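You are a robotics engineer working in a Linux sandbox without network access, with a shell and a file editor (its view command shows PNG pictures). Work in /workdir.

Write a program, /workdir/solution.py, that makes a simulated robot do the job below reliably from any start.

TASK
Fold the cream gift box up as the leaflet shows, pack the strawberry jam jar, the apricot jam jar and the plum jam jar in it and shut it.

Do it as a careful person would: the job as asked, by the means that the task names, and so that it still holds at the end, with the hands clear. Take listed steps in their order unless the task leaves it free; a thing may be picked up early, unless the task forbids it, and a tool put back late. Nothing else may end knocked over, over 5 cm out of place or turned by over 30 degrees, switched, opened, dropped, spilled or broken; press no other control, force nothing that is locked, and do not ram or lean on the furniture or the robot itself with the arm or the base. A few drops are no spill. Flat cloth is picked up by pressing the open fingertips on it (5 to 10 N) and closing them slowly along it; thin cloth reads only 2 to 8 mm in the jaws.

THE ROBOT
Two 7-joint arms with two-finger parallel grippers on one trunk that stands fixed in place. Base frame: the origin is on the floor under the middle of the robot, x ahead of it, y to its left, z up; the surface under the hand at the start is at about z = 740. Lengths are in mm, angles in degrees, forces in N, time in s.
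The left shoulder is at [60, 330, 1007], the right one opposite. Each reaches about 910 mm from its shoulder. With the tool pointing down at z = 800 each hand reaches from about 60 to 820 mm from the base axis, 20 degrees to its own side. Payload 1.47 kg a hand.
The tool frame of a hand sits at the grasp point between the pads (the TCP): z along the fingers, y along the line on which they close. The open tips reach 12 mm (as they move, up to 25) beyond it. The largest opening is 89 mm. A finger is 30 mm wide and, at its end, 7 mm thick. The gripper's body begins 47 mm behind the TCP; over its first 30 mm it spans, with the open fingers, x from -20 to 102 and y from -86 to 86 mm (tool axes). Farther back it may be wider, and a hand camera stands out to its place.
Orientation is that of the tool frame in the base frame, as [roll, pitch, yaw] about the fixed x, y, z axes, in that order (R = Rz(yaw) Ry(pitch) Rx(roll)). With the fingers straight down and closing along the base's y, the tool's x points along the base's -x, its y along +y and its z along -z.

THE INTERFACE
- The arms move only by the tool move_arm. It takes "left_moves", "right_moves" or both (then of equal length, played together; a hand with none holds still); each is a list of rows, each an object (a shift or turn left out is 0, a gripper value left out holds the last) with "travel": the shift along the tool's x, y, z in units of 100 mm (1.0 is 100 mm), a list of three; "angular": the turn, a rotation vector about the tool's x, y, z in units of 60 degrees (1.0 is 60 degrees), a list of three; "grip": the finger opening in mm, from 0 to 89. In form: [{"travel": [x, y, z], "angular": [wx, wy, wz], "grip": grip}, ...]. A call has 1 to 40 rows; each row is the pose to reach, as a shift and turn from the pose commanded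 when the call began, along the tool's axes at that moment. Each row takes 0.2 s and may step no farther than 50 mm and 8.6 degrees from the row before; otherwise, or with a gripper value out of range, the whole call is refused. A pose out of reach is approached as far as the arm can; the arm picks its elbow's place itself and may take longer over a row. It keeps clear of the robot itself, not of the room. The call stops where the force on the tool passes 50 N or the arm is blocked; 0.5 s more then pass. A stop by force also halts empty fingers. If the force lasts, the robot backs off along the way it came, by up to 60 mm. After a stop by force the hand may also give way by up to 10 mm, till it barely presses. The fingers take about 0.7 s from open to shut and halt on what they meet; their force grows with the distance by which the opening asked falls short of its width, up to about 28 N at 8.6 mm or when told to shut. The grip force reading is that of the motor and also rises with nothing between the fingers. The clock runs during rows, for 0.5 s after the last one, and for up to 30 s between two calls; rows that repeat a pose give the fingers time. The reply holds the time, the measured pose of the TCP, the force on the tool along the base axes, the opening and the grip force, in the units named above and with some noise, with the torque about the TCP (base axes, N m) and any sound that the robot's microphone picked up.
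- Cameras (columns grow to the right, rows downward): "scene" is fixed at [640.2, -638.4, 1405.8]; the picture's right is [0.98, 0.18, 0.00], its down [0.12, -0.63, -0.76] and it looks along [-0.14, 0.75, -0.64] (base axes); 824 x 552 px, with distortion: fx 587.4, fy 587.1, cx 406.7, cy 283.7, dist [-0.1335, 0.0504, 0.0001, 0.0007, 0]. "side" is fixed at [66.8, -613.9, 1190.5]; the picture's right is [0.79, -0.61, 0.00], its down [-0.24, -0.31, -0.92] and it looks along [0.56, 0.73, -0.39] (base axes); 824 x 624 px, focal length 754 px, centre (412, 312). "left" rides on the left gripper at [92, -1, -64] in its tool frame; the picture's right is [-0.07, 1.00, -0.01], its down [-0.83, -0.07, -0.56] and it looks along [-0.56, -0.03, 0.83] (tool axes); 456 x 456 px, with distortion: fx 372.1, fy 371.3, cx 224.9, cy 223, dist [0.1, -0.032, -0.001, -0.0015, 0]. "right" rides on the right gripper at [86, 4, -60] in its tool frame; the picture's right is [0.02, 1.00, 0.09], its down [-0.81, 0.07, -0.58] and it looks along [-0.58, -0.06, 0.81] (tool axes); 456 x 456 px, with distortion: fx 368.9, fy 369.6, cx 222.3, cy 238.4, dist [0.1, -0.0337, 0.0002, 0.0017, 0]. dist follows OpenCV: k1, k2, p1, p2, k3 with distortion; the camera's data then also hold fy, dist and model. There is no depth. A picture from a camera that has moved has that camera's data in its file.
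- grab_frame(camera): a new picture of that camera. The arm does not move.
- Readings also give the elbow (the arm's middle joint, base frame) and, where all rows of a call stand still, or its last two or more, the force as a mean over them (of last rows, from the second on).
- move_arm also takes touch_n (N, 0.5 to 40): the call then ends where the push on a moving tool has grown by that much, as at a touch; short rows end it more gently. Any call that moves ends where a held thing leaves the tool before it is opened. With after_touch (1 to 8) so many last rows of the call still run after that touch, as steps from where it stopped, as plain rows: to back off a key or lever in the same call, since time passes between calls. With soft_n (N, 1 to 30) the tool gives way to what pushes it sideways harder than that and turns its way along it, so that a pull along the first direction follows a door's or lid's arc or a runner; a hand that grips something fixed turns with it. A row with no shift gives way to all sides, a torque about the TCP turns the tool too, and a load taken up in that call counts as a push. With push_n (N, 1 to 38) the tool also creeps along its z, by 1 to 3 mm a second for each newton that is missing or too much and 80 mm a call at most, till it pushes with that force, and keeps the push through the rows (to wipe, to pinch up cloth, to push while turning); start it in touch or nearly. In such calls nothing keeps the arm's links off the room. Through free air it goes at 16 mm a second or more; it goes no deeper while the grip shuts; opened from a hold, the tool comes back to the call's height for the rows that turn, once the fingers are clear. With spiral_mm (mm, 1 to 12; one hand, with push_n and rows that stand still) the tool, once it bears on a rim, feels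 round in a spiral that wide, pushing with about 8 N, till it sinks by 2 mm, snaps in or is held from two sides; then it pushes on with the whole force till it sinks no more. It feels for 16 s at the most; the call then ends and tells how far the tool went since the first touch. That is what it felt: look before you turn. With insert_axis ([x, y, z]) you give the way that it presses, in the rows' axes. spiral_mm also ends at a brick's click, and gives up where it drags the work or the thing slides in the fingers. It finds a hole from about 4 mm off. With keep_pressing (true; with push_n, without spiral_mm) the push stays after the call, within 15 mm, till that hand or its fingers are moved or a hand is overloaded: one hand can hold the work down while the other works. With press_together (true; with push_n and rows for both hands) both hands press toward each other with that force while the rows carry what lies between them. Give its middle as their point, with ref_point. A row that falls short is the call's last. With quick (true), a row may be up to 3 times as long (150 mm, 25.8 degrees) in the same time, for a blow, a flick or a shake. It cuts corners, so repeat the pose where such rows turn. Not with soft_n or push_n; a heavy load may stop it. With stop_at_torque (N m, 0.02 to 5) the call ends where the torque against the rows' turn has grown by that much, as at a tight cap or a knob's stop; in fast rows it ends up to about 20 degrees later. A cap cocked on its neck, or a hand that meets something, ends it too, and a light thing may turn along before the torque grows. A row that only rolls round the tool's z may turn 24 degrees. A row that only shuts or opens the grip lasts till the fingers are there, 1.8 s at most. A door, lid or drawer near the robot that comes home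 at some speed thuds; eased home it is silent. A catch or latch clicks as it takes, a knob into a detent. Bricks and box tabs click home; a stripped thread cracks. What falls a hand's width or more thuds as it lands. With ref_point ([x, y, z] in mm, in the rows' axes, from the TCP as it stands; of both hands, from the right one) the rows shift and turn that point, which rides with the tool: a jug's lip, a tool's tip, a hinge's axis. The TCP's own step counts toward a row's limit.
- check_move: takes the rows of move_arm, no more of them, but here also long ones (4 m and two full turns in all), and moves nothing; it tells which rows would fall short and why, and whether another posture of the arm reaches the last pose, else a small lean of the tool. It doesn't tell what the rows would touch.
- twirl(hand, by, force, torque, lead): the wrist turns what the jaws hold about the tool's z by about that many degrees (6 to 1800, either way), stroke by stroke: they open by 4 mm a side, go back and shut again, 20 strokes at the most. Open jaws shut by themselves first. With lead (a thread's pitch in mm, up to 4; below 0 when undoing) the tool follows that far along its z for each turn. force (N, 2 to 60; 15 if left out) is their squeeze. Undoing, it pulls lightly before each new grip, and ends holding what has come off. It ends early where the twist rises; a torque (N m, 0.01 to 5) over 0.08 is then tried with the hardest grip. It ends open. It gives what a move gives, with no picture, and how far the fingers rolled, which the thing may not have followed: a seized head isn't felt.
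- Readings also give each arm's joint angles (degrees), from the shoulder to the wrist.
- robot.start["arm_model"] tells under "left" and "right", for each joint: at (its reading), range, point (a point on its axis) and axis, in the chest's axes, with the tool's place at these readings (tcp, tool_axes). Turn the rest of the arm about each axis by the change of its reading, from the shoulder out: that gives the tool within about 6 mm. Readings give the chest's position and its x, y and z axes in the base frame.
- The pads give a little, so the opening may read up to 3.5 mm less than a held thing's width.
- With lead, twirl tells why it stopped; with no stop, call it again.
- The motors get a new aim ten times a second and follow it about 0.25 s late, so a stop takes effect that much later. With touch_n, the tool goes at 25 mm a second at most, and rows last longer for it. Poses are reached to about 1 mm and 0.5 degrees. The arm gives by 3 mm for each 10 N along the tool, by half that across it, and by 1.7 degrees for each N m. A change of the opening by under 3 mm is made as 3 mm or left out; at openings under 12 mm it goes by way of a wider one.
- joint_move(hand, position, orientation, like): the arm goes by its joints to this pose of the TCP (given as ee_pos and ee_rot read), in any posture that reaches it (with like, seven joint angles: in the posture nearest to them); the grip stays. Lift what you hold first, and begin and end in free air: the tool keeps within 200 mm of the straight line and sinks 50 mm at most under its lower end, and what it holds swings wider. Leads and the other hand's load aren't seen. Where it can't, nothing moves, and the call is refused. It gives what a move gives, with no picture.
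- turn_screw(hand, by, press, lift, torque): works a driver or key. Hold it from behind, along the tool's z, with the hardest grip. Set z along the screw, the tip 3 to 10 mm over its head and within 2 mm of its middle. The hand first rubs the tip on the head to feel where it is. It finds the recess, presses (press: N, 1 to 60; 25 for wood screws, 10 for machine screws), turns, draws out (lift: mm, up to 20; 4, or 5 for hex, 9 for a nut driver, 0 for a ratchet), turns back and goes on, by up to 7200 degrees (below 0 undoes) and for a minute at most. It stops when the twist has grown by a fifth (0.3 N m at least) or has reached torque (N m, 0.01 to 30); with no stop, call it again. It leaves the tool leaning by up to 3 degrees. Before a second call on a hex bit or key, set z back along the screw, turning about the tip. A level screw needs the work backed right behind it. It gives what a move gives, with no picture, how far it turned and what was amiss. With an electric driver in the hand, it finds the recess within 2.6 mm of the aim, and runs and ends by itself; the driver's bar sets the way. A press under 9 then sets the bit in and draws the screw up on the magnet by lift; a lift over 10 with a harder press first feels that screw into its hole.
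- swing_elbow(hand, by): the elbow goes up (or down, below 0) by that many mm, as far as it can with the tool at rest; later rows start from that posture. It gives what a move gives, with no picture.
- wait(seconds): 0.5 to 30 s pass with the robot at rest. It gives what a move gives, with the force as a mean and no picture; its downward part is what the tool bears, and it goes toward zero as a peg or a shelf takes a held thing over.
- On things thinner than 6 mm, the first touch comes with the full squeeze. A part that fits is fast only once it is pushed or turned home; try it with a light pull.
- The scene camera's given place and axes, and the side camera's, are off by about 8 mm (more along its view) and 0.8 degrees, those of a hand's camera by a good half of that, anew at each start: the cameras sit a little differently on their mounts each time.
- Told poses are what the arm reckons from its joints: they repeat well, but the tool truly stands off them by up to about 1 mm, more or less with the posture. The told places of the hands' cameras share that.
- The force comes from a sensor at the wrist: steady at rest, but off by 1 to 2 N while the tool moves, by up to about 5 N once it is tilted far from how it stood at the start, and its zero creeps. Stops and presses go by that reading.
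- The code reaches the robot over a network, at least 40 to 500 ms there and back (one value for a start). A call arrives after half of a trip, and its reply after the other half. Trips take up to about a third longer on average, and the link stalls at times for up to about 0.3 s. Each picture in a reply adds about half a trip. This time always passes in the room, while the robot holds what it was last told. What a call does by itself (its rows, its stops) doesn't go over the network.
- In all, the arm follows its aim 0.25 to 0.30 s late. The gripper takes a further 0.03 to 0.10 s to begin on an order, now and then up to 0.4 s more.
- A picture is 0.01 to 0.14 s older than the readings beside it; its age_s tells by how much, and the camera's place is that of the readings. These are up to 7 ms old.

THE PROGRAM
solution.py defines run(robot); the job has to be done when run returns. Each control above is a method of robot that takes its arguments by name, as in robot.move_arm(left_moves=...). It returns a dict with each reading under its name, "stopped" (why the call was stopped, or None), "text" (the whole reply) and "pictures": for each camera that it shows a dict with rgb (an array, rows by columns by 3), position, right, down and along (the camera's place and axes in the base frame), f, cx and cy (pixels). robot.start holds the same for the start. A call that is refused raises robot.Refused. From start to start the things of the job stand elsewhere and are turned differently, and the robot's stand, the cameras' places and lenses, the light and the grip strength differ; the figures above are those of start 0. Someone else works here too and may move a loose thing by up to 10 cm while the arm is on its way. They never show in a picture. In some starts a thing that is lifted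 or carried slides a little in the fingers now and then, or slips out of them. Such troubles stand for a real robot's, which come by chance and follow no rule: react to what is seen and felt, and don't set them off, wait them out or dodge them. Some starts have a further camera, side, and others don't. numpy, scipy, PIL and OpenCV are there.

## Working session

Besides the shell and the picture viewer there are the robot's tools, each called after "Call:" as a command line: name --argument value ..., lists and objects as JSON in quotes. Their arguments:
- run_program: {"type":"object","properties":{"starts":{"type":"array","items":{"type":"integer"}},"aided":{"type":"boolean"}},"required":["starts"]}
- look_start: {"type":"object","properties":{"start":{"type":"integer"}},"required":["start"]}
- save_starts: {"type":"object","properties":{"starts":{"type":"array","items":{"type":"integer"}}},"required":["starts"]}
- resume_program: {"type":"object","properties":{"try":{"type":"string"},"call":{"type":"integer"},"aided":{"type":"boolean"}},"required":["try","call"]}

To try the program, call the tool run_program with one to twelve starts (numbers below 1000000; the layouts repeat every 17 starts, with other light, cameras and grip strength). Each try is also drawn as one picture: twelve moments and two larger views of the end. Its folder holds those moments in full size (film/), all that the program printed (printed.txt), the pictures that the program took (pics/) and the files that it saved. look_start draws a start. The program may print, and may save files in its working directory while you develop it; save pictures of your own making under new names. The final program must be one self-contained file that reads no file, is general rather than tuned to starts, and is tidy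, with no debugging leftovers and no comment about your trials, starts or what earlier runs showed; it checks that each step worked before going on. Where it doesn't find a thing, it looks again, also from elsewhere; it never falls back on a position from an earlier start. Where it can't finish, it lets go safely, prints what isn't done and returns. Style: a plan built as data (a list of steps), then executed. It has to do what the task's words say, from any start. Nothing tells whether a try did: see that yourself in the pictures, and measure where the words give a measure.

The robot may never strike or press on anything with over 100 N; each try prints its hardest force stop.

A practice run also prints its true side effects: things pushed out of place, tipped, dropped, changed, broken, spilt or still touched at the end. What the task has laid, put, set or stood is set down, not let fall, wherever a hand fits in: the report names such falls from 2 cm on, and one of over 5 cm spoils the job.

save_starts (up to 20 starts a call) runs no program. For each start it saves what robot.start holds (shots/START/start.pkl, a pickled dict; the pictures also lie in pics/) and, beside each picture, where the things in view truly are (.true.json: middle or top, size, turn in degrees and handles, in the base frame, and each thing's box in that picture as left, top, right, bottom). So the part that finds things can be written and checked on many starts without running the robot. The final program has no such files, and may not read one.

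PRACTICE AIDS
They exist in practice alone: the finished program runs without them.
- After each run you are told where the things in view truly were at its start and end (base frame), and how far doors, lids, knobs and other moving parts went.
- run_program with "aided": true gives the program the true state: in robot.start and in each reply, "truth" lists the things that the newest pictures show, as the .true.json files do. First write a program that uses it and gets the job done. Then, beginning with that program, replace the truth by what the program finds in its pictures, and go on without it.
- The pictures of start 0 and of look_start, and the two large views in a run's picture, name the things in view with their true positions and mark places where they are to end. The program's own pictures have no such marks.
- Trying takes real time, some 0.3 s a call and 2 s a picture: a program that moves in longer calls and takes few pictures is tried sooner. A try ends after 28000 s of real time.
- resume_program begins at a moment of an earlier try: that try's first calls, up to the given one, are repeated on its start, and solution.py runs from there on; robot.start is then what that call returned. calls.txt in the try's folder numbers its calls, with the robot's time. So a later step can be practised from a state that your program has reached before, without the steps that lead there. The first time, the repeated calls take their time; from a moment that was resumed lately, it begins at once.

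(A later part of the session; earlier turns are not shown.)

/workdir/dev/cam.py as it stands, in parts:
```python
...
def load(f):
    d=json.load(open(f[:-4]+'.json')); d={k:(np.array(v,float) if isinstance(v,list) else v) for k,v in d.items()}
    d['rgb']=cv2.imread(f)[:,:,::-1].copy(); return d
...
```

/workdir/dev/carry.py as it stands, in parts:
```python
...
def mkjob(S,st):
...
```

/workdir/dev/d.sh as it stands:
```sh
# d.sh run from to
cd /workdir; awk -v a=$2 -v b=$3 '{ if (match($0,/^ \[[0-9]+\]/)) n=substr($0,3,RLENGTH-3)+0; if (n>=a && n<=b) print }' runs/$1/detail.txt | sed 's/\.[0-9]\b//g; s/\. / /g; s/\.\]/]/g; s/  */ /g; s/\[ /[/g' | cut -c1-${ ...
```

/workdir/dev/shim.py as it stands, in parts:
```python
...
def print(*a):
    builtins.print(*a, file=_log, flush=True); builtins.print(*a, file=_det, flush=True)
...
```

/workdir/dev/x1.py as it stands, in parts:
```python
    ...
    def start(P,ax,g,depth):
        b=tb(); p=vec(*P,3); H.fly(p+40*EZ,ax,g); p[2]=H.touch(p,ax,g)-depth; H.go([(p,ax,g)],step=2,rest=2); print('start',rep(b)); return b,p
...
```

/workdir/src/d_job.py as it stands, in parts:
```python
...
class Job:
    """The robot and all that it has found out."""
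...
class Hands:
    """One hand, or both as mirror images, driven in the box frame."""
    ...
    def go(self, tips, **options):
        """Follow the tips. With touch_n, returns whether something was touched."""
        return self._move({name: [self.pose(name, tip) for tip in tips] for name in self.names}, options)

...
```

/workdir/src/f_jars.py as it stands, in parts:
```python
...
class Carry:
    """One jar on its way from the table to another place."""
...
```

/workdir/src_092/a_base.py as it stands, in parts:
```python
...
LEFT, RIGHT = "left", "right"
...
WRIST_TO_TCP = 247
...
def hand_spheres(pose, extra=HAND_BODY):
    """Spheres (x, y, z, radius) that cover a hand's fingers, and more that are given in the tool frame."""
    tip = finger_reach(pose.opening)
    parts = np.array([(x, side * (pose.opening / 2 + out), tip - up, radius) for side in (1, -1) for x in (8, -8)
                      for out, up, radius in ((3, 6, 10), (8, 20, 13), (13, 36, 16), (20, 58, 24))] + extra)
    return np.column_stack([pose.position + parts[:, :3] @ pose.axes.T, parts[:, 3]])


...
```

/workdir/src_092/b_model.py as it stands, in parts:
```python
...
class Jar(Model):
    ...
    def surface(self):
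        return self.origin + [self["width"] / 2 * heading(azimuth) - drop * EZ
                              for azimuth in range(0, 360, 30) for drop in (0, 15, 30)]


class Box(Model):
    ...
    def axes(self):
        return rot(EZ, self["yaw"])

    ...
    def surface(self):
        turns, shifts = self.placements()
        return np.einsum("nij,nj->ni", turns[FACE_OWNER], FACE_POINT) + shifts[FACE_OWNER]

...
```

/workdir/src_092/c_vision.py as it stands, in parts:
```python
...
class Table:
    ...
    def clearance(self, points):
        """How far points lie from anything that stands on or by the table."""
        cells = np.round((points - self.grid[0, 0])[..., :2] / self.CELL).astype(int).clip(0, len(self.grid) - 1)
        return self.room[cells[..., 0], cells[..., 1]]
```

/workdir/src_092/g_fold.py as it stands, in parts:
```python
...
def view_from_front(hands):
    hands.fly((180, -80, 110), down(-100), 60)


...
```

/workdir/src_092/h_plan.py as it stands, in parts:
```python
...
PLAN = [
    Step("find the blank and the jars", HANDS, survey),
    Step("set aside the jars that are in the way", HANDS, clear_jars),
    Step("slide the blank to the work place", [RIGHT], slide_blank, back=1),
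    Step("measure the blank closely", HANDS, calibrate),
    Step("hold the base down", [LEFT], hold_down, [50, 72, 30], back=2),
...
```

Call:
run_program --starts '[5107,17013]' --aided true

```text
start 5107: the program ran to its end; ended at 1365 s after 739 calls; force stops 0; side effects: none; picture: runs/093_start5107/film.png
truly, at the start (base frame, mm): cream gift box middle [569.0, 92.0, 744.0], turned -162.0 degrees; strawberry jam jar middle [521.0, 297.0, 762.0], turned 81.0 degrees; cream gift box inside top [570.0, 89.0, 746.0], turned -162.0 degrees; apricot jam jar middle [462.0, 267.0, 762.0], turned -169.0 degrees; plum jam jar middle [683.0, 302.0, 762.0], turned -32.0 degrees; cream gift box right back ear middle [486.0, -23.0, 744.0], turned to 0.0 degrees (shut 90.0, open 0.0); cream gift box back wall middle [595.0, 11.0, 744.0], turned to -0.0 degrees (shut 90.0, open 0.0); cream gift box right outer wall middle [452.0, 54.0, 744.0], turned to -0.0 degrees (shut 90.0, open 0.0); cream gift box right lid wing middle [523.0, -102.0, 744.0], turned to 0.0 degrees (shut 90.0, open 0.0); cream gift box lid middle [621.0, -69.0, 744.0], turned to -0.0 degrees (shut 90.0, open 0.0); cream gift box right wall top middle [421.0, 44.0, 744.0], turned to 0.0 degrees (shut 90.0, open 0.0); cream gift box right inner wall middle [391.0, 34.0, 744.0], turned to 0.0 degrees (shut 90.0, open 0.0); cream gift box right front ear middle [433.0, 137.0, 744.0], turned to -0.0 degrees (shut 90.0, open 0.0); cream gift box front wall middle [542.0, 173.0, 744.0], turned to 0.0 degrees (shut 90.0, open 0.0); cream gift box tuck flap middle [646.0, -145.0, 744.0], turned to -0.0 degrees (shut 90.0, open 0.0); cream gift box left back ear middle [704.0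, 48.0, 744.0], turned to 0.0 degrees (shut 90.0, open 0.0)
truly, at the end (base frame, mm): cream gift box middle [438.0, 58.0, 744.0], turned -92.0 degrees; cream gift box right wall top middle [434.0, -32.0, 802.0], turned to 92.8 degrees (shut 90.0, open 0.0); cream gift box right front ear middle [402.0, -31.0, 773.0], turned to 89.5 degrees (shut 90.0, open 0.0); cream gift box right lid wing middle [435.0, -23.0, 780.0], turned to 91.5 degrees (shut 90.0, open 0.0); cream gift box right outer wall middle [434.0, -35.0, 774.0], turned to 89.5 degrees (shut 90.0, open 0.0); cream gift box right inner wall middle [434.0, -28.0, 774.0], turned to 86.5 degrees (shut 90.0, open 0.0); cream gift box left wall top middle [442.0, 148.0, 802.0], turned to 92.8 degrees (shut 90.0, open 0.0); cream gift box lid middle [438.0, 58.0, 801.0], turned to 90.5 degrees (shut 90.0, open 0.0); cream gift box tuck flap middle [384.0, 60.0, 774.0], turned to 89.1 degrees (shut 90.0, open 0.0); cream gift box front wall middle [381.0, 61.0, 773.0], turned to 89.2 degrees (shut 90.0, open 0.0); cream gift box left outer wall middle [442.0, 152.0, 774.0], turned to 89.5 degrees (shut 90.0, open 0.0); cream gift box left lid wing middle [442.0, 139.0, 780.0], turned to 92.7 degrees (shut 90.0, open 0.0); cream gift box left inner wall middle [442.0, 144.0, 774.0], turned to 86.5 degrees (shut 90.0, open 0.0); cream gift box back wall middle [494.0, 56.0, 774.0], turned to 91.2 degrees (shut 90.0, open 0.0); mixer handle middle [458.0, -293.0, 760.0], turned -31.0 degrees; new cartridge middle [576.0, -338.0, 782.0], turned -82.0 degrees
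truly, parts that move: cream gift box right back ear turns from 90 (shut) to 0 (open) degrees: 0 at the start, -78.8 to 155.1 on the way, 89.5 at the end; cream gift box back wall turns from 90 (shut) to 0 (open) degrees: -0 at the start, -0.2 to 163.2 on the way, 91.2 at the end; cream gift box right outer wall turns from 90 (shut) to 0 (open) degrees: -0 at the start, -0.3 to 90.4 on the way, 89.5 at the end; cream gift box right lid wing turns from 90 (shut) to 0 (open) degrees: 0 at the start, -1.4 to 171.2 on the way, 91.5 at the end; cream gift box lid turns from 90 (shut) to 0 (open) degrees: -0 at the start, -1.5 to 90.5 on the way, 90.5 at the end; cream gift box right wall top turns from 90 (shut) to 0 (open) degrees: 0 at the start, 0 to 99.2 on the way, 92.8 at the end; cream gift box right inner wall turns from 90 (shut) to 0 (open) degrees: 0 at the start, 0 to 109.3 on the way, 86.5 at the end; cream gift box right front ear turns from 90 (shut) to 0 (open) degrees: -0 at the start, -76.3 to 159.9 on the way, 89.5 at the end

start 17013: the program ran to its end; ended at 1297 s after 780 calls; force stops 0; side effects: none; picture: runs/093_start17013/film.png
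truly, at the start (base frame, mm): cream gift box middle [326.0, -33.0, 750.0], turned -102.0 degrees; strawberry jam jar middle [362.0, 363.0, 768.0], turned -145.0 degrees; cream gift box inside top [330.0, -33.0, 752.0], turned -102.0 degrees; apricot jam jar middle [420.0, 300.0, 768.0], turned 34.0 degrees; plum jam jar middle [537.0, 166.0, 768.0], turned -91.0 degrees; cream gift box tuck flap middle [570.0, -87.0, 750.0], turned to -0.0 degrees (shut 90.0, open 0.0); cream gift box lid middle [491.0, -69.0, 750.0], turned to -0.0 degrees (shut 90.0, open 0.0); cream gift box right lid wing middle [470.0, -170.0, 750.0], turned to 0.0 degrees (shut 90.0, open 0.0); cream gift box left lid wing middle [515.0, 31.0, 750.0], turned to 0.0 degrees (shut 90.0, open 0.0); gift box leaflet middle [780.0, -57.0, 881.0], turned -93.0 degrees; cream gift box back wall middle [410.0, -51.0, 750.0], turned to -0.0 degrees (shut 90.0, open 0.0); cream gift box right back ear middle [383.0, -163.0, 750.0], turned to 0.0 degrees (shut 90.0, open 0.0); cream gift box left back ear middle [433.0, 61.0, 750.0], turned to 0.0 degrees (shut 90.0, open 0.0); new cartridge middle [456.0, -343.0, 787.0], turned -60.0 degrees; cream gift box right outer wall middle [300.0, -152.0, 750.0], turned to -0.0 degrees (shut 90.0, open 0.0); cream gift box left outer wall middle [353.0, 87.0, 750.0], turned to -0.0 degrees (shut 90.0, open 0.0)
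truly, at the end (base frame, mm): cream gift box middle [411.0, 28.0, 750.0], turned -89.0 degrees; cream gift box right wall top middle [412.0, -62.0, 808.0], turned to 91.9 degrees (shut 90.0, open 0.0); cream gift box right front ear middle [380.0, -62.0, 778.0], turned to 89.5 degrees (shut 90.0, open 0.0); cream gift box right lid wing middle [412.0, -53.0, 785.0], turned to 91.0 degrees (shut 90.0, open 0.0); cream gift box right outer wall middle [412.0, -65.0, 779.0], turned to 89.5 degrees (shut 90.0, open 0.0); cream gift box right inner wall middle [412.0, -58.0, 779.0], turned to 87.4 degrees (shut 90.0, open 0.0); cream gift box left wall top middle [410.0, 119.0, 808.0], turned to 92.7 degrees (shut 90.0, open 0.0); cream gift box lid middle [412.0, 28.0, 807.0], turned to 90.5 degrees (shut 90.0, open 0.0); cream gift box tuck flap middle [357.0, 28.0, 780.0], turned to 89.1 degrees (shut 90.0, open 0.0); cream gift box front wall middle [354.0, 28.0, 779.0], turned to 89.4 degrees (shut 90.0, open 0.0); cream gift box left outer wall middle [410.0, 122.0, 779.0], turned to 89.5 degrees (shut 90.0, open 0.0); cream gift box left lid wing middle [410.0, 110.0, 785.0], turned to 91.0 degrees (shut 90.0, open 0.0); cream gift box left inner wall middle [410.0, 115.0, 779.0], turned to 86.6 degrees (shut 90.0, open 0.0); cream gift box back wall middle [467.0, 29.0, 779.0], turned to 91.0 degrees (shut 90.0, open 0.0); new cartridge middle [456.0, -343.0, 787.0], turned -60.0 degrees; cartridge middle [512.0, -375.0, 787.0], turned -97.0 degrees
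truly, parts that move: cream gift box tuck flap turns from 90 (shut) to 0 (open) degrees: -0 at the start, -1.5 to 111.6 on the way, 89.1 at the end; cream gift box lid turns from 90 (shut) to 0 (open) degrees: -0 at the start, -1.4 to 90.5 on the way, 90.5 at the end; cream gift box right lid wing turns from 90 (shut) to 0 (open) degrees: 0 at the start, -1.6 to 172 on the way, 91 at the end; cream gift box left lid wing turns from 90 (shut) to 0 (open) degrees: 0 at the start, 0 to 171.8 on the way, 91 at the end; cream gift box back wall turns from 90 (shut) to 0 (open) degrees: -0 at the start, -0 to 163.3 on the way, 91 at the end; cream gift box right back ear turns from 90 (shut) to 0 (open) degrees: 0 at the start, -78.8 to 155.4 on the way, 89.5 at the end; cream gift box left back ear turns from 90 (shut) to 0 (open) degrees: 0 at the start, -78.8 to 155.6 on the way, 89.5 at the end; cream gift box right outer wall turns from 90 (shut) to 0 (open) degrees: -0 at the start, -0 to 90.4 on the way, 89.5 at the end
```

```bash
cd /workdir && python3 dev/sm.py 093
```

```text
== 093_start5107
8 [210] t=362 raise the front wall
 loc 631 0.95 err[-0.9 -2. 0.6 0.1] fw=26(26)
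28 [487] t=941 pack the first jar
 loc 297 0.67 err[-3.1 -3.1 0.6 0.8]
29 [537] t=1017 pack the second jar
 loc 295 0.68 err[-3.4 -3.1 0.6 0.9]
30 [580] t=1084 pack the third jar
 loc 302 0.70 err[-1.9 -2.5 0.6 0.1]
32 [631] t=1160 bend the lid's wings
 loc 478 0.66 err[-2.1 -0.7 0.6 0.1] llw=55(48) rlw=56(49)
33 [653] t=1199 fold the right wing in
 loc 466 0.67 err[-2.3 -0.5 0.6 -0.2] rlw=92(92)
38 [727] t=1342 take the hands away
The box is folded, packed and shut.
END
  elbow 357.1
== 093_start17013
28 [476] t=837 pack the first jar
 loc 380 0.73 err[-0.3 -2.3 -0. 0.1]
29 [525] t=905 pack the second jar
 SETBACK the jar slipped out of the fingers
29 [556] t=953 pack the second jar
 loc 380 0.74 err[-0.3 -2.2 -0. 0.1]
30 [603] t=1019 pack the third jar
 loc 380 0.73 err[-0.3 -2.2 -0. 0.1]
38 [768] t=1276 take the hands away
The box is folded, packed and shut.
END
  elbow 365.3
```

```bash
cd /workdir && grep -n "def fold_ear" -B2 -A42 src/g_fold.py; grep -n "^1[3-7] \[" runs/093_start17013/log.txt; awk '$1>=250 && $1<=360 {printf "%s:%s:%s ", $1,$2,substr($4,1,1)}' runs/092_start17013/calls.txt; echo; echo; awk '$1>=250 && $1<=360 {printf "%s:%s:%s ", $1,$2,substr($4,1,1)}' runs/093_start17013/calls.txt
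```

```text
187-
188-
189:def fold_ear(hands, end):
190-    """Sweep the ear round its hinge from behind, and on until it lies almost against its wall."""
191-    outside = lean(FROM_FRONT, 0, 42)
192-    inside = lean(outside, -90, 14) if end == BACK else outside
193-
194-    def at(x, inward, z=14, axes=outside):
195-        return (x, end * (57.5 - inward), z), axes
196-
197-    hands.fly(*at(185, -60, 40))
198-    hands.go([at(160, -60), at(113, -60)], step=25)
199-    hands.go([at(116, -50), at(126, -34), at(131, -16), at(129, 0), at(123, 13), at(113, 24, 15),
200-              at(97, 32, 17, inside), at(80, 41, 18, inside), at(64, 38, 18, inside), at(59, 29, 18, inside)],
201-             step=14, rest=1)
202-    hands.go([at(62, 38, 22, inside), at(66, 40, 78, inside), ((165, -20, 85), outside)], step=25)
203-
204-
205-def raise_side(hands):
206-    """Slip a finger under the bent side panel and swing it upright."""
207-    def at(x, z):
208-        return (x, -2, z), lean(FROM_FRONT, 0, 40), 24, (0, -12, 0)
209-
210-    def raised(angle, radius=104):
211-        return at(SIDE_HINGE + radius * cosd(angle), 1.5 + radius * sind(angle))
212-
213-    hands.fly(*at(226, 40))
214-    hands.go([at(224, 6.5), at(212, 6.5), at(200, 7)] + [raised(angle) for angle in range(10, 101, 10)], step=20)
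215-    hands.go([raised(85), raised(70), raised(55), raised(50, 150)], step=30)
216-    hands.fly((205, -70, 130), down(-110), 60)
217-
218-
219-def astride(hands, inner, outer, z):
220-    """The fingers on either side of a side wall, with their inner faces at those X."""
221-    tilt = hands.lean_needed((60, 0, 0), 0, 15)
222-    return Tip(((inner + outer) / 2, -4, z + PAD * sind(tilt)), lean(FROM_FRONT, -90, tilt), outer - inner)
223-
224-
225-def roll_over(hands):
226-    """Push the raised side upright and its inner wall on over the ears."""
227-    tilt = hands.lean_needed((60, 0, 0), 0, 15)
228-
229-    def pushing(x, z, opening=56):
230-        axes = lean(down(np.interp(x, (90, 200), (-90, -115))), -90, tilt)
231-        return (x, -4, z), axes, opening, (0, opening / 2 + 5, 0)
27:13 [257] t=428 let go of the left side
29:14 [272] t=446 fold the left front ear in
31:15 [284] t=469 fold the left back ear in
34:16 [293] t=486 bend the left side up
36:17 [312] t=519 raise the left side
250:408.8:g 251:409.3:g 252:416.1:m 253:418.5:m 254:420.0:m 255:422.1:m 256:424.6:m 257:425.8:m 258:427.7:m 259:428.9:m 260:430.4:j 261:431.7:j 262:434.3:m 263:435.6:j 264:438.9:m 265:440.4:j 266:441.9:m 267:443.2:w 268:443.6:g 269:444.1:g 270:444.7:g 271:445.2:g 272:449.1:m 273:451.4:m 274:453.1:j 275:455.4:m 276:458.0:m 277:463.5:m 278:466.0:m 279:467.3:w 280:467.7:g 281:468.2:g 282:468.8:g 283:469.3:g 284:473.1:m 285:475.1:m 286:477.0:m 287:479.5:m 288:481.1:j 289:482.6:m 290:484.2:j 291:485.7:m 292:487.4:j 293:488.9:m 294:490.2:w 295:490.6:g 296:491.1:g 297:491.7:g 298:492.2:g 299:495.7:j 300:497.2:m 301:498.6:j 302:500.1:m 303:501.7:m 304:503.4:m 305:508.1:m 306:510.8:m 307:512.1:w 308:512.5:g 309:513.0:g 310:513.6:g 311:514.1:g 312:517.6:j 313:519.9:m 314:521.2:m 315:523.4:m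 316:525.5:m 317:526.8:m 318:529.9:m 319:531.8:m 320:534.0:m 321:535.4:j 322:537.5:m 323:539.0:j 324:541.3:m 325:542.7:w 326:543.0:g 327:543.6:g 328:544.1:g 329:544.7:g 330:547.2:j 331:549.6:m 332:551.2:j 333:554.0:m 334:555.5:j 335:558.4:m 336:562.1:m 337:564.0:m 338:565.4:j 339:566.8:j 340:569.1:m 341:570.4:j 342:573.3:m 343:576.2:m 344:577.5:w 345:577.9:g 346:578.4:g 347:578.9:g 348:579.5:g 349:582.3:j 350:583.6:m 351:584.9:m 352:586.2:m 353:589.8:m 354:592.3:m 355:596.4:m 356:607.3:m 357:609.8:m 358:611.7:m 359:614.2:m 360:616.5:m 

250:411.4:g 251:412.0:g 252:412.5:g 253:419.3:m 254:421.7:m 255:423.2:m 256:425.3:m 257:427.8:m 258:429.2:m 259:431.1:m 260:432.2:m 261:433.8:j 262:435.1:j 263:437.6:m 264:439.0:j 265:442.1:m 266:443.6:j 267:445.1:m 268:446.5:w 269:446.9:g 270:447.4:g 271:447.9:g 272:448.5:g 273:452.4:m 274:454.8:m 275:456.4:j 276:458.7:m 277:460.5:m 278:465.2:m 279:467.9:m 280:469.2:w 281:469.6:g 282:470.2:g 283:470.7:g 284:471.2:g 285:474.9:m 286:476.6:m 287:481.4:m 288:485.1:m 289:486.4:w 290:486.8:g 291:487.3:g 292:487.9:g 293:488.4:g 294:492.0:j 295:495.1:m 296:496.4:m 297:498.6:m 298:500.7:m 299:502.0:m 300:503.3:m 301:506.4:m 302:508.3:m 303:510.5:m 304:511.9:j 305:514.0:m 306:515.5:j 307:517.6:m 308:518.9:w 309:519.3:g 310:519.8:g 311:520.4:g 312:520.9:g 313:523.5:j 314:525.9:m 315:527.5:j 316:529.8:m 317:531.3:j 318:533.6:m 319:537.3:m 320:540.1:m 321:541.5:j 322:542.8:j 323:545.1:m 324:547.5:m 325:549.6:j 326:552.5:m 327:553.9:w 328:554.3:g 329:554.8:g 330:555.4:g 331:555.9:g 332:558.7:j 333:560.0:m 334:561.4:m 335:562.7:m 336:566.2:m 337:568.7:m 338:572.8:m 339:583.9:m 340:586.9:m 341:588.9:m 342:590.8:m 343:592.7:m 344:594.6:m 345:596.5:m 346:599.9:m 347:603.4:m 348:606.5:m 349:609.0:m 350:610.5:m 351:612.3:j 352:614.0:m 353:615.5:j 354:617.0:m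 355:618.7:m 356:620.1:w 357:620.5:g 358:621.0:g 359:621.5:g 360:622.1:g 
```

```bash
cd /workdir && cat > solution.py <<'EOF'
def run(robot):
    print(robot.start["text"][:1800])
    for c in ("scene","side","left"):
        try: robot.grab_frame(camera=c)
        except Exception as e: print(e)
EOF
sh dev/d.sh 093_start17013 284 289; grep -m1 work runs/093_start17013/log.txt
```

```text
 [285] 475 |*l [184 117 40 ] F[-1 0 -0] g0 | r [60 -3 2] F[1 -2 20] g31 bw=83 fw=83 lbe=-42 rbe=-42 rfe=-40 @415,26,748/-91/0
 !! elbow 285 [221, 365, 1255]
 [286] 477 |*l [113 117 14 ] F[-0 0 0 ] g0 | r [60 -3 2] F[1 -2 21] g31 bw=83 fw=83 lbe=-42 rbe=-42 rfe=-40 @415,26,748/-91/0
 [287] 481 |*l [58 28 18] F[-0 -0 0] g0 | r [60 -3 2] F[2 -2 22] g31 bw=82 fw=83 lbe=156 lfe=84 rbe=-42 rfe=-40 @415,26,748/-91/0
 [288] 485 |*l [164 -19 85] F[-0 0 -0] g0 | r [60 -3 2] F[2 -2 22] g31 bw=82 fw=83 lfe=84 rbe=-42 rfe=-40 @415,26,748/-91/0
 [289] 486 | l [164 -19 85] F[-0 0 -0] g0 | r [60 -3 2] F[2 -2 22] g31 bw=82 fw=83 lfe=84 rbe=-42 rfe=-40 @415,26,748/-91/0
 loc 687 0.88 err[-0 -0 -0 -0] lbe=82
16 [293] t=486 bend the left side up
     err[ 0.2 -0.4  0.1  0. ]  work [412.5  22.5 748.9 -92. ] jars [362. 362.] [420. 299.] [537. 165.]
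```

Call:
resume_program --try "092_start17013" --call 286

```text
start 17013: the program ran to its end; ended at 479 s after 3 calls; force stops 0; side effects: jam box is still touched; picture: runs/094_start17013/film.png
truly, at the start (base frame, mm): cream gift box middle [326.0, -33.0, 750.0], turned -102.0 degrees; strawberry jam jar middle [362.0, 363.0, 768.0], turned -145.0 degrees; cream gift box inside top [330.0, -33.0, 752.0], turned -102.0 degrees; apricot jam jar middle [420.0, 300.0, 768.0], turned 34.0 degrees; plum jam jar middle [537.0, 166.0, 768.0], turned -91.0 degrees; cream gift box tuck flap middle [570.0, -87.0, 750.0], turned to -0.0 degrees (shut 90.0, open 0.0); cream gift box lid middle [491.0, -69.0, 750.0], turned to -0.0 degrees (shut 90.0, open 0.0); cream gift box right lid wing middle [470.0, -170.0, 750.0], turned to 0.0 degrees (shut 90.0, open 0.0); cream gift box left lid wing middle [515.0, 31.0, 750.0], turned to 0.0 degrees (shut 90.0, open 0.0); gift box leaflet middle [780.0, -57.0, 881.0], turned -93.0 degrees; cream gift box back wall middle [410.0, -51.0, 750.0], turned to -0.0 degrees (shut 90.0, open 0.0); cream gift box right back ear middle [383.0, -163.0, 750.0], turned to 0.0 degrees (shut 90.0, open 0.0); cream gift box left back ear middle [433.0, 61.0, 750.0], turned to 0.0 degrees (shut 90.0, open 0.0); new cartridge middle [456.0, -343.0, 787.0], turned -60.0 degrees; cream gift box right outer wall middle [300.0, -152.0, 750.0], turned to -0.0 degrees (shut 90.0, open 0.0); cream gift box left outer wall middle [353.0, 87.0, 750.0], turned to -0.0 degrees (shut 90.0, open 0.0)
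truly, at the end (base frame, mm): cream gift box middle [418.0, 28.0, 750.0], turned -91.0 degrees; strawberry jam jar middle [362.0, 363.0, 768.0], turned -145.0 degrees; cream gift box inside top [422.0, 28.0, 752.0], turned -91.0 degrees; apricot jam jar middle [495.0, 368.0, 768.0], turned -5.0 degrees; plum jam jar middle [638.0, 242.0, 768.0], turned -80.0 degrees; cream gift box right outer wall middle [416.0, -95.0, 750.0], turned to 0.0 degrees (shut 90.0, open 0.0); cream gift box front wall middle [359.0, 29.0, 779.0], turned to 84.0 degrees (shut 90.0, open 0.0); cream gift box right front ear middle [340.0, -79.0, 776.0], turned to -40.8 degrees (shut 90.0, open 0.0); cream gift box back wall middle [478.0, 26.0, 779.0], turned to 83.8 degrees (shut 90.0, open 0.0); cream gift box right back ear middle [492.0, -82.0, 776.0], turned to -41.7 degrees (shut 90.0, open 0.0); cream gift box right wall top middle [415.0, -127.0, 750.0], turned to 1.2 degrees (shut 90.0, open 0.0); cream gift box right lid wing middle [485.0, -77.0, 863.0], turned to 0.0 degrees (shut 90.0, open 0.0); cream gift box lid middle [487.0, 26.0, 862.0], turned to 0.4 degrees (shut 90.0, open 0.0); cream gift box right inner wall middle [414.0, -159.0, 752.0], turned to 1.3 degrees (shut 90.0, open 0.0); cream gift box left lid wing middle [489.0, 130.0, 863.0], turned to 0.0 degrees (shut 90.0, open 0.0); cream gift box left front ear middle [386.0, 119.0, 780.0], turned to 87.7 degrees (shut 90.0, open 0.0)
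truly, parts that move: cream gift box tuck flap turns from 90 (shut) to 0 (open) degrees: -0 at the start, -0.8 to 3 on the way, 1.1 at the end; cream gift box lid turns from 90 (shut) to 0 (open) degrees: -0 at the start, -2.3 to 9.9 on the way, 0.4 at the end; cream gift box right lid wing turns from 90 (shut) to 0 (open) degrees: 0 at the start, 0 to 0 on the way, 0 at the end; cream gift box left lid wing turns from 90 (shut) to 0 (open) degrees: 0 at the start, 0 to 0 on the way, 0 at the end; cream gift box back wall turns from 90 (shut) to 0 (open) degrees: -0 at the start, -0 to 163.1 on the way, 83.8 at the end; cream gift box right back ear turns from 90 (shut) to 0 (open) degrees: 0 at the start, -78.8 to 45.1 on the way, -41.7 at the end; cream gift box left back ear turns from 90 (shut) to 0 (open) degrees: 0 at the start, -78.8 to 0 on the way, -41.7 at the end; cream gift box right outer wall turns from 90 (shut) to 0 (open) degrees: -0 at the start, -0 to -0 on the way, 0 at the end
time: 477.0
left_ee_pos: [535.4, 253.3, 877.7]
left_ee_rot: [-138.1, 0.0, 178.7]
left_force: [0.9, -0.5, -0.3]
left_ft_torque: [0.02, 0.11, -0.09]
left_grip_width: 9.9
left_grasp_force: 0.0
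left_joint angles: [-19.9, 14.7, 13.3, 120.5, 44.7, 61.2, 143.9]
left_elbow: [180.0, 361.1, 1277.8]
right_ee_pos: [413.8, -32.5, 776.7]
right_ee_rot: [-179.6, 0.1, -91.3]
right_force: [-0.1, 0.3, 3.1]
right_ft_torque: [-0.15, 0.0, 0.01]
right_grip_width: 28.8
right_grasp_force: 0.2
right_joint angles: [0.5, 22.3, 38.9, 129.7, -25.0, 34.8, 149.5]
right_elbow: [209.0, -295.9, 1263.0]
left joints allow a turn about the tool's z of: [360.0, -30.0]
the left forearm leant on something, up to 13 N
chest position: [0.1, 0.1, 1007.0]
chest axes: [[1.0, 0.0, 0.0], [0.0, 1.0, 0.0], [0.0, 0.0, 1.0]]
stops so far: 1
```

```bash
cd /workdir && python3 dev/mk.py final; cat src/g_fold.py
```

```text
# ---------------------------------------------------------------- steps: folding
# A crease springs back to about half of the angle that it was bent to, so each one is overbent.

FRONT, BACK = -1, 1
END_NAME = {FRONT: "front", BACK: "back"}
# For raising a wall: the hand's first tilt toward it, how far it is swung, and how far the ear flattens meanwhile.
WALL_SWING = {FRONT: (12, 57, 15), BACK: (28, 65, 0)}
PAD = 16
ARM_STIFFNESS = 2.2
LID_HINGE = vec(57.5, 59.3)
LID_PRESS_X = -35
FLAP_BENT = 38


def view_from_side(hands):
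    hands.fly((200, 0, 110), FROM_SIDE, 60)


def view_from_front(hands):
    hands.fly((180, -80, 110), down(-100), 60)


def view_wings(hands):
    hands.fly((150, 25, 175), lean(FROM_MIDDLE, 0, 45), 50)


def hold_down(hands, x, opening, force):
    axes, spot = lean(FROM_SIDE, 0, 22), (PAD, 0, 0)
    hands.stop_pressing(50)
    hands.fly((x, 0, 55), axes, opening, spot)
    hands.touch(vec(x, 0, CARD), axes, opening, spot)
    hands.press(force)
    hands.job.locate(hands.job.look())
    if np.linalg.norm(hands.tip(spot)[:2] - (x, 0)) > 8:
        raise Setback("the blank has moved")


def hold_inside(hands):
    """Nudge the lid back with the hand and press on the base between the raised walls."""
    hands.fly((60, -65, 85), FROM_SIDE, 30)
    hands.go([((60, -4, 85), FROM_SIDE, 30)], step=25)
    hands.touch(vec(60, -4, CARD), FROM_SIDE, 30)
    hands.press(22)


def leave_hold(hands, out):
    hands.stop_pressing(90)
    hands.shift((out, -20, 0))
    view_from_front(hands)


def hold_side_wall(hands, height):
    grip = Tip((89.8, -8, height), lean(FROM_FRONT, -90, hands.lean_needed((90, 0, 0), 8, 25)))
    hands.fly((100, -30, 85), grip.axes, 26)
    hands.go([((89.8, -12, 75), grip.axes, 26), grip._replace(opening=26)])
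    hands.go([grip])
    hands.shift((0, 0, -2), step=1, rest=1)
    if hands.rig.pose(hands.name).opening < 6:
        raise Setback("the fingers missed the side wall")
    return grip


def leave_side_wall(hands):
    hands.shift((0, 0, 2), 26, rest=3)
    hands.shift((0, -12, 60))
    view_from_front(hands)
    Hands(hands.job, *HANDS).view_from_above()


def rub_up_edge(hands, edge, path, force):
    """Push a pad against a cut edge that lies on the table and carry it up along a path of (in, up)."""
    def at(inward, up):
        return vec(edge[0] + PAD - inward, edge[1], up), FROM_SIDE

    hands.fly(*at(-9, 40))
    level = hands.touch(*at(-9, 0), otherwise=0.5) - 0.2
    unloaded, inward = hands.force()[0], force / ARM_STIFFNESS
    for _ in range(6):
        hands.go([at(inward, level)], step=3, rest=1)
        lacking = force - (hands.force()[0] - unloaded)
        if abs(lacking) < 1.5:
            break
        inward += lacking / ARM_STIFFNESS
    hands.go([at(inward + more, level + up) for more, up in path], step=7, rest=1)
    hands.go([at(-12, path[-1][1]), at(-12, path[-1][1] + 20)], step=12)


def bend_ear(hands, end):
    def on_arc(angle):
        return 45 * (1 - cosd(angle)) + 2.5 * sind(angle), 51 * sind(angle) - 2.5 * (1 - cosd(angle))

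    rub_up_edge(hands, (140, 78 * end), [on_arc(angle) for angle in np.linspace(0, 45, 8)[1:]], force=10)
    view_from_side(hands)


def bend_side(hands):
    rub_up_edge(hands, (212, 0), [(0.6, 10), (3, 21), (6.5, 32), (11.5, 42), (21, 52)], force=7)
    hands.fly((230, -80, 90), down(-100), 60)


def raise_wall(hands, end):
    """Get a finger under the bent ear, pinch it and swing its wall up."""
    tilt, top, flatten = WALL_SWING[end]
    axes = rot(EY, 45) @ lean(down(90 * end), 90 * end, tilt)
    grip = vec(107, 78 * end, 18.5)

    def under(point, opening=44):
        return point, axes, opening, (0, end * opening / 2, 0)

    def raised(by):
        on_ear = swung(grip, axes, (90, 0, CARD / 2), EY, flatten * by / top)
        return swung(*on_ear, (0, HALF_DEPTH * end, CARD / 2), end * EX, by)

    low = 8 + PAD * sind(tilt) * cosd(45)
    hands.fly(*under((150, 78 * end, 45)))
    hands.go([under((145, 78 * end, low)), under((130, 78 * end, low))]
             + [under(grip + (1.5, 0, -1.5), opening) for opening in (44, 34, 24, 14, 6)] + [(grip, axes)],
             step=12, rest=3)
    if hands.rig.pose(hands.name).opening < 0.5:
        raise Setback("the fingers missed the ear")
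    hands.go([raised(by) for by in np.linspace(5, top, 13)], rest=1)
    point, turned = raised(top / 2)
    hands.go([raised(top * share) for share in (0.87, 0.75, 0.62, 0.5)]
             + [(point, turned, 30)] * 3 + [(point - 50 * turned[:, 2], turned, 30)])
    hands.shift((20, 0, 30))
    view_from_side(hands)


def push_until_hard(hands, pushing, spot):
    """Fold a wall on inward until it lies almost on the base."""
    for angle in range(148, 190, 5):
        hands.go([pushing(angle)], step=3, rest=2)
        if np.linalg.norm(hands.force()) > 40 or hands.tip(spot)[2] < 13:
            return


def pad_on_flap(angle, length, overlap):
    """Where (out, up) from its hinge a pad's corner is that pushes a flap's rim to the angle."""
    if angle <= 90:
        return length * cosd(angle) + 1.5 * sind(angle), max(5, 1.5 + length * sind(angle) - overlap)
    return point_on_flap(angle, length - overlap)


def point_on_flap(angle, radius):
    """A point (out, up) of a flap's outer face."""
    return radius * cosd(angle) + 1.5 * sind(angle), 1.5 + radius * sind(angle) - 1.5 * cosd(angle)


def crease_back_wall(hands):
    """Pull the lid upright by its rim, then slide down behind it and overbend the back wall."""
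    spot = (PAD, 0, 0)

    def at(x, out, up, tilt, opening):
        return (x, HALF_DEPTH + out, up), lean(FROM_FRONT, 90, tilt), opening, spot

    def pulling(angle):
        return at(32, *pad_on_flap(angle, 218, 25), np.interp(angle, (30, 70, 90, 110), (-15, 0, 0, 15)), 30)

    def pushing(angle, radius=53, x=0, opening=0):
        return at(x, *point_on_flap(angle, radius), np.interp(angle, (122, 137, 160), (25, 18, 10)), opening)

    hands.fly((150, -20, 200), down(-110), 30)
    hands.fly(*at(32, 198, 165, -20, 30))
    hands.go([at(32, 211, 85, -15, 30)] + [pulling(angle) for angle in range(30, 111, 10)])
    hands.go([pushing(118, 130, 15, 30), pushing(120, 80), pushing(122), pushing(130), pushing(140)], step=20)
    push_until_hard(hands, pushing, spot)
    hands.go([pushing(150), pushing(135), pushing(125, 55), pushing(115, 130, 15), pulling(100), pulling(85),
              at(32, 16, 235, 0, 30)], rest=2)
    hands.fly((60, -100, 235), FROM_FRONT, 60)


def crease_front_wall(hands):
    """Push the front wall up by its rim and overbend it."""
    spot, x, start = (-PAD, 0, 0), -24, min(hands.box["front wall"], 90)

    def pushing(angle, away=0):
        out, up = pad_on_flap(angle, WALL_HEIGHT, np.interp(angle, (20, 45, 90, 130), (16, 10, 7, 8)))
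        return (x, -HALF_DEPTH - out - away, up), lean(FROM_FRONT, -90, np.interp(angle, (90, 130), (0, 20))), 0, spot

    hands.fly((x, -125, 90), FROM_FRONT, 0, spot)
    hands.go([pushing(start, 10)] + [pushing(angle) for angle in np.linspace(start, 140, 16)], step=15)
    push_until_hard(hands, pushing, spot)
    hands.go([pushing(angle) for angle in range(150, 74, -15)] + [((x, -80, 75), FROM_FRONT, 0, spot)], rest=2)
    hands.fly((150, -120, 110), FROM_FRONT, 60)


def fold_ear(hands, end):
    """Sweep the ear round its hinge from behind, and on until it lies almost against its wall."""
    outside = lean(FROM_FRONT, 0, 42)
    inside = lean(outside, -90, 14) if end == BACK else outside

    def at(x, inward, z=14, axes=outside):
        return (x, end * (57.5 - inward), z), axes

    hands.fly(*at(185, -60, 40))
    hands.go([at(160, -60), at(113, -60)], step=25)
    hands.go([at(116, -50), at(126, -34), at(131, -16), at(129, 0), at(123, 13), at(113, 24, 15),
              at(97, 32, 17, inside), at(80, 41, 18, inside), at(64, 38, 18, inside), at(59, 29, 18, inside)],
             step=14, rest=1)
    hands.go([at(62, 38, 22, inside), at(66, 40, 78, inside), ((165, -20, 85), outside)], step=25)


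def raise_side(hands):
    """Slip a finger under the bent side panel and swing it upright."""
    def at(x, z):
        return (x, -2, z), lean(FROM_FRONT, 0, 40), 24, (0, -12, 0)

    def raised(angle, radius=104):
        return at(SIDE_HINGE + radius * cosd(angle), 1.5 + radius * sind(angle))

    hands.fly(*at(226, 40))
    hands.go([at(224, 6.5), at(212, 6.5), at(200, 7)] + [raised(angle) for angle in range(10, 101, 10)], step=20)
    hands.go([raised(85), raised(70), raised(55), raised(50, 150)], step=30)
    hands.fly((205, -70, 130), down(-110), 60)


def astride(hands, inner, outer, z):
    """The fingers on either side of a side wall, with their inner faces at those X."""
    tilt = hands.lean_needed((60, 0, 0), 0, 15)
    return Tip(((inner + outer) / 2, -4, z + PAD * sind(tilt)), lean(FROM_FRONT, -90, tilt), outer - inner)


def roll_over(hands):
    """Push the raised side upright and its inner wall on over the ears."""
    tilt = hands.lean_needed((60, 0, 0), 0, 15)

    def pushing(x, z, opening=56):
        axes = lean(down(np.interp(x, (90, 200), (-90, -115))), -90, tilt)
        return (x, -4, z), axes, opening, (0, opening / 2 + 5, 0)

    def raising(angle):
        return pushing(SIDE_HINGE + 102 * cosd(angle), 1.5 + 102 * sind(angle), np.interp(angle, (45, 85), (16, 56)))

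    def rolling(outer, roll):
        top = WALL_HEIGHT * heading(outer)[:2] + WALL_TOP * heading(outer + roll / 2)[:2]
        return pushing(*(top + point_on_flap(outer + roll, 45) + (SIDE_HINGE, PAD * sind(tilt))))

    hands.fly(*pushing(215, 120, 16))
    hands.go([pushing(215, 55, 16)] + [raising(angle) for angle in range(32, 93, 10)] + [rolling(87, 30)], step=20)
    hands.go([rolling(85, roll) for roll in (45, 60, 75, 90)], step=7)


def catch_sprung_side(hands):
    """Push a side that was rolled before upright with one finger, and bring the other over its inner wall."""
    tilt = hands.lean_needed((60, 0, 0), 0, 15)

    def at(x, z, opening, slant=12):
        axes = lean(lean(down(-90 - 1.6 * slant), -90, tilt), 0, slant)
        return (x, -4 - slant, z + PAD * sind(tilt)), axes, opening, (0, -opening / 2, 0)

    hands.fly(*at(150, 85, 85))
    hands.go([at(150, 41, 85), at(130, 44, 85), at(117, 49, 85), at(106, 52, 80), at(100, 54, 72), at(100, 54, 60),
              at(101, 54, 50, 8)], step=10)


def draw_down(hands, pinch):
    """Pull the pinched walls down ever harder, bearing on the inner one, so that its tabs enter their slots."""
    clicks, level, offset = hands.rig.clicks, hands.tip()[2], vec(3, 0, -7)
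    for _ in range(12):
        hands.go([pinch._replace(point=pinch.point + offset)], step=1.5, rest=2)
        force, sunk = hands.force(), level - hands.tip()[2]
        if hands.rig.clicks > clicks or np.linalg.norm(force) > 38 or sunk > 12 or offset[2] + sunk < -26:
            break
        offset += (*(force[:2] + (10, 0)) / 4, -3)
    hands.go([pinch._replace(point=pinch.point - (sunk + 3) * EZ)], step=2, rest=1)


def press_on_wall(hands):
    hands.go([astride(hands, 87, 87, z) for z in (66, 56)], step=2, rest=1)
    hands.press(27)
    hands.stop_pressing(35)


def roll_side(hands):
    """Roll the inner wall in, squeeze both walls together and press its tabs into their slots."""
    def go(places, **options):
        return hands.go([astride(hands, *place) for place in places], **options)

    job, rolled_before = hands.job, hands.name in hands.job.rolled
    (catch_sprung_side if rolled_before else roll_over)(hands)
    job.rolled.setdefault(hands.name, hands.rig.clicks)
    if go([(51, 104, 61), (52, 102, 53), (53, 100, 46), (57, 98, 33), (60, 98, 25), (63, 98, 17)][rolled_before:],
          step=4, rest=1, touch_n=15):
        raise Setback("the inner wall jammed")
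    go([(67, 97, 16), (71, 96, 17), (75, 95.5, 18), (79, 95, 19), (83, 95, 20), (89.8, 89.8, 20)], step=1, rest=4)
    if hands.rig.pose(hands.name).opening > 13:
        go([(70, 99, z) for z in (20, 20, 8)] + [(89.8, 89.8, 8)] * 6 + [(83, 97, z) for z in (8, 8, 8, 20)]
           + [(89.8, 89.8, 20)], step=5, rest=4)
    if not 7 < hands.rig.pose(hands.name).opening < 13:
        raise Setback("the inner wall did not come down")
    draw_down(hands, astride(hands, 89.8, 89.8, 20))
    go([(84.5, 99, 14)] * 5 + [(78, 102, z) for z in (18, 18, 80, 80)] + [(88, 88, 75)] * 3)
    press_on_wall(hands)
    if hands.rig.clicks == job.rolled[hands.name]:
        raise Setback("the tabs did not click home")
    view_from_front(hands)


def reseat_wall(hands):
    """Press a wall home again that the holding fingers may have squeezed up."""
    hands.fly(*astride(hands, 88, 88, 85))
    press_on_wall(hands)
    view_from_front(hands)
    hands.view_from_above()


def bend_wings(hands):
    """Pinch the wings of the upright lid from above and turn them forward."""
    axes, grip = lean(FROM_MIDDLE, 0, 22), vec(116, 54, 128)

    def turned(angle):
        return swung(grip, axes, (WING_HINGE, 54, 0), -EZ, angle)

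    hands.fly((230, -30, 210), axes, 30)
    hands.fly((150, 54, 200), axes, 30)
    hands.go([(grip, axes, 30)])
    hands.go([(grip, axes)])
    hands.go([turned(angle) for angle in range(8, 97, 8)])
    point, axes_at_rest = turned(50)
    hands.go([turned(angle) for angle in range(90, 49, -8)] + [(point, axes_at_rest, 30)] * 3
             + [(point - 45 * axes_at_rest[:, 2], axes_at_rest, 30)])
    view_wings(hands)


def crease_wing(hands):
    """The first hand takes its wing and the lid between the fingers and closes them, while the other holds the flap."""
    worker, holder = (Hands(hands.job, name) for name in hands.names)
    axes = lean(FROM_MIDDLE, 0, 55)

    def at(x, front, back):
        return (x, front, 126), axes, back - front, (PAD, (front - back) / 2, 0)

    def closed(angle, radius, back):
        return at(82.5 + radius * cosd(angle), 56 - radius * sind(angle), back)

    def by_flap(x, opening):
        return (x, 57, 190), axes, opening

    holder.fly(*by_flap(115, 36))
    holder.go([by_flap(60, 36)])
    holder.go([by_flap(60, 0)])
    worker.fly(*at(140, 25, 70))
    worker.go([at(125, 27, 70), closed(50, 38, 68), closed(75, 37, 68), closed(100, 35, 66)], step=10)
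    worker.go([closed(120, 35, 65), closed(140, 34, 63), closed(160, 33, 61), at(50, 52, 60)], step=6, rest=2)
    worker.go([closed(150, 33, 62), closed(120, 35, 66), closed(95, 40, 68), at(110, 14, 70), at(130, 14, 70)], step=15)
    holder.go([by_flap(60, 36)] * 3 + [by_flap(115, 36)])
    view_wings(hands)


def on_flap(lid, flap, along):
    """A point (Y, Z) of the tuck flap's outer face, or with a flap angle of 0 and along below 0, of the lid's."""
    hinge = LID_HINGE + LID_LENGTH * heading(90 + lid)[:2]
    return hinge + along * heading(90 + lid + flap)[:2] + 1.5 * heading(lid + flap)[:2]


def bend_flap(hands):
    """Press on the tuck flap's edge, toward the lid's hinge, until its crease gives, and carry it forward and down."""
    lid, start = hands.box["lid"], hands.box["tuck flap"]

    def on_edge(flap, away):
        lid_by_then = np.interp(flap, (start, start + 15, start + 50, 104), (lid, lid + 3, lid - 4, 12))
        edge = on_flap(lid_by_then, flap, FLAP_LENGTH)
        slant = azimuth_of(edge - LID_HINGE)
        return vec(0, *edge + away * heading(slant)[:2]), lean(down(-110), -90, 0.8 * (slant - 90))

    if start >= FLAP_BENT:
        return
    hands.fly((150, -40, 245), down(-110))
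    hands.go([on_edge(start, 20)])
    offset = hands.touch(*on_edge(start, -1)) - on_edge(start, 0)[0][2]
    hands.go([on_edge(flap, offset - 1.5) for flap in np.linspace(start, 102, 8)], step=5, rest=1)
    hands.go([on_edge(flap, offset) for flap in (90, 75, 60)] + [on_edge(60, 15)])
    hands.shift((0, 0, 30))
    hands.fly((110, 0, 240), FROM_SIDE, 50)


def behind_wall(x, y, z):
    return (x, y, z), lean(down(102), 12, 62), 0, (-PAD, 0, 0)


def turn_box(hands):
    """If the box's back is out of the hand's reach, take the box by its side wall and turn it."""
    def turned(angle):
        return hands.box.changed({"yaw": hands.box["yaw"] - SIGN[hands.name] * angle})

    def reached(angle):
        return hands.reaches(behind_wall(90, 85, 45), turned(angle))

    if reached(0):
        return
    turn = next((angle for angle in range(0, 40, 2) if reached(angle)), 40) + 3
    point, axes, _, _ = hold_side_wall(hands, 40)
    hands.go([swung(point, axes, (0, 0, 0), -EZ, angle) for angle in np.linspace(0, turn, 10)], rest=1)
    hands.job.box = turned(turn)
    leave_side_wall(hands)


def back_the_box(hands):
    """Set the fingertips behind the back wall, so that it can't give way."""
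    hands.fly(*behind_wall(115, 88, 70))
    hands.go([behind_wall(90, 80, 45), behind_wall(45, 72, 38)])
    hands.go([behind_wall(45, 55.5, 38)], step=3)


def leave_back(hands):
    hands.shift((0, 17, 0), step=10)
    hands.shift((70, 16, 40))
    hands.fly((200, 0, 170), FROM_SIDE, 60)


def expect_little_force(hands):
    if np.linalg.norm(hands.force()) > 11:
        raise Setback("the tuck flap does not go in")


def tuck_in(hands):
    """With one finger on the flap and one on the lid, steer the flap in behind the front wall."""
    def steering(lid, flap, away=(0, 0)):
        front = on_flap(lid, flap, np.interp(flap, (70, 100), (27, 34)))
        span = on_flap(lid, 0, -34) - heading(lid)[:2] - front
        tilt = max(azimuth_of(span), 0)
        opening = np.linalg.norm(span) if tilt else np.clip(span[0], 42, 50)
        return (LID_PRESS_X, *front + away), lean(FROM_MIDDLE, -90, tilt), opening, (0, -opening / 2, 0)

    # A lid that has been bent before gives way sooner.
    lids = [np.interp(hands.box["lid"], (0, 46), ends) for ends in ((0, 46), (6, 58), (20, 58), (42, 57), (52, 55))]
    hands.fly(*steering(lids[0], 50, (0, 35)))
    unloaded, give = hands.force()[1], 0
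    hands.go([steering(lid, flap) for lid, flap in zip(lids, (50, 65, 78, 90))], step=8)
    for lid, flap in ((lids[-1], 99), (55, 107), (60, 112), (65, 113), (70, 111), (74, 104)):
        expect_little_force(hands)
        hands.go([steering(lid, flap, (give, 0))], step=5, rest=2)
        give = np.clip(1.6 * (unloaded - hands.force()[1]) / ARM_STIFFNESS, 0, 7)


def shut_lid(hands):
    def pressing(lid, tilt):
        return (LID_PRESS_X, *on_flap(lid, 0, -34)), lean(FROM_MIDDLE, -90, tilt), 48, (0, 24, 0)

    if hands.box["lid"] < 72:
        tuck_in(hands)
    else:
        hands.fly(*pressing(55, 20))
    for lid, tilt in ((76, 20), (80, 6), (86, -5), (91.5, -8)):
        expect_little_force(hands)
        hands.go([pressing(lid, tilt)], step=4, rest=1)
    hands.shift((0, 0, 40), step=10, rest=3)
    hands.shift((0, 0, 90))
    hands.fly((110, -70, 150), down(-100), 60)
```

```bash
cd /workdir/dev && cat > wrist.py <<'EOF'
from carry import *
import carry
OUT=[]
_travel=Job.travel
def travel(self,goals,load=None):
    self.rows=[]; a=self.rig.aim[LEFT]; _travel(self,goals,load)
    if LEFT not in goals: return
    poses=[a]+[r[LEFT] for r in self.rows]; W=np.array([p.position-WRIST_TO_TCP*p.axes[:,2] for p in poses]); c=self.table.clearance(W)
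    T=cKDTree(np.vstack([t.surface() for t in (self.box,*self.jars,*self.packed) if t is not load])); sp=np.array([hand_spheres(p) for p in poses]); h=(T.query(sp[...,:3])[0]-sp[...,3]).min(1)
    OUT.append(dict(run=self.name,step=self.step,k=len(OUT),c=c.min(),c0=c[[0,-1]].min(),W=W[c.argmin()].round(),h=h.min(),h0=h[[0,-1]].min()))
Job.travel=travel; Carry.bring=carry._bring
Hands.touch=lambda self,point,axes,opening=0,spot=(0,0,0),otherwise=None:(self.go([(point,axes,opening,spot)]),point[2])[1]
Hands.force=lambda self:np.zeros(3)
def one(d):
    OUT.clear(); S=pickle.load(open(d+'/state.pkl','rb'))
    for n in sorted(S['steps']):
        i,st=S['steps'][n]
        if i<1: continue
        if i>=27 and os.path.basename(d)<'092': i+=1
        step=PLAN[i]
        if LEFT not in step.hands: continue
        job=mkjob(S,st); job.name=os.path.basename(d); job.step=i
        if step.action is calibrate: continue
        if step.action is roll_side: job.rig.pose=lambda h,r=job.rig: r.aim[h]._replace(opening=10); job.rig.clicks=0
        try: step.action(Hands(job,*step.hands),*step.arguments)
        except Setback as e:
            if 'click' in str(e): view_from_front(Hands(job,*step.hands))
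            else: print(job.name,i,e)
    return list(OUT)
if __name__=='__main__':
    runs=sorted(glob.glob('/workdir/runs/079_*')+glob.glob('/workdir/runs/091_*')+glob.glob('/workdir/runs/09[3-9]_*'))
    runs=[r for r in runs if os.path.exists(r+'/state.pkl')]
    with mp.Pool(2) as p: res=sum(p.map(one,runs),[])
    print(len(res))
    def show(x): print(*[f"{k}={round(float(v)) if isinstance(v,(float,np.floating)) else v}" for k,v in x.items()])
    for x in res:
        if x['c']<min(x['c0']-4,65) and x['W'][1]>250: show(x)
    print('hand:')
    for x in res:
        if x['h']<min(x['h0']-3,0): show(x)
EOF
time OMP_NUM_THREADS=1 python3 wrist.py
```

```text
884
hand:
real	0m33.385s
user	1m3.891s
sys	0m0.466s
```

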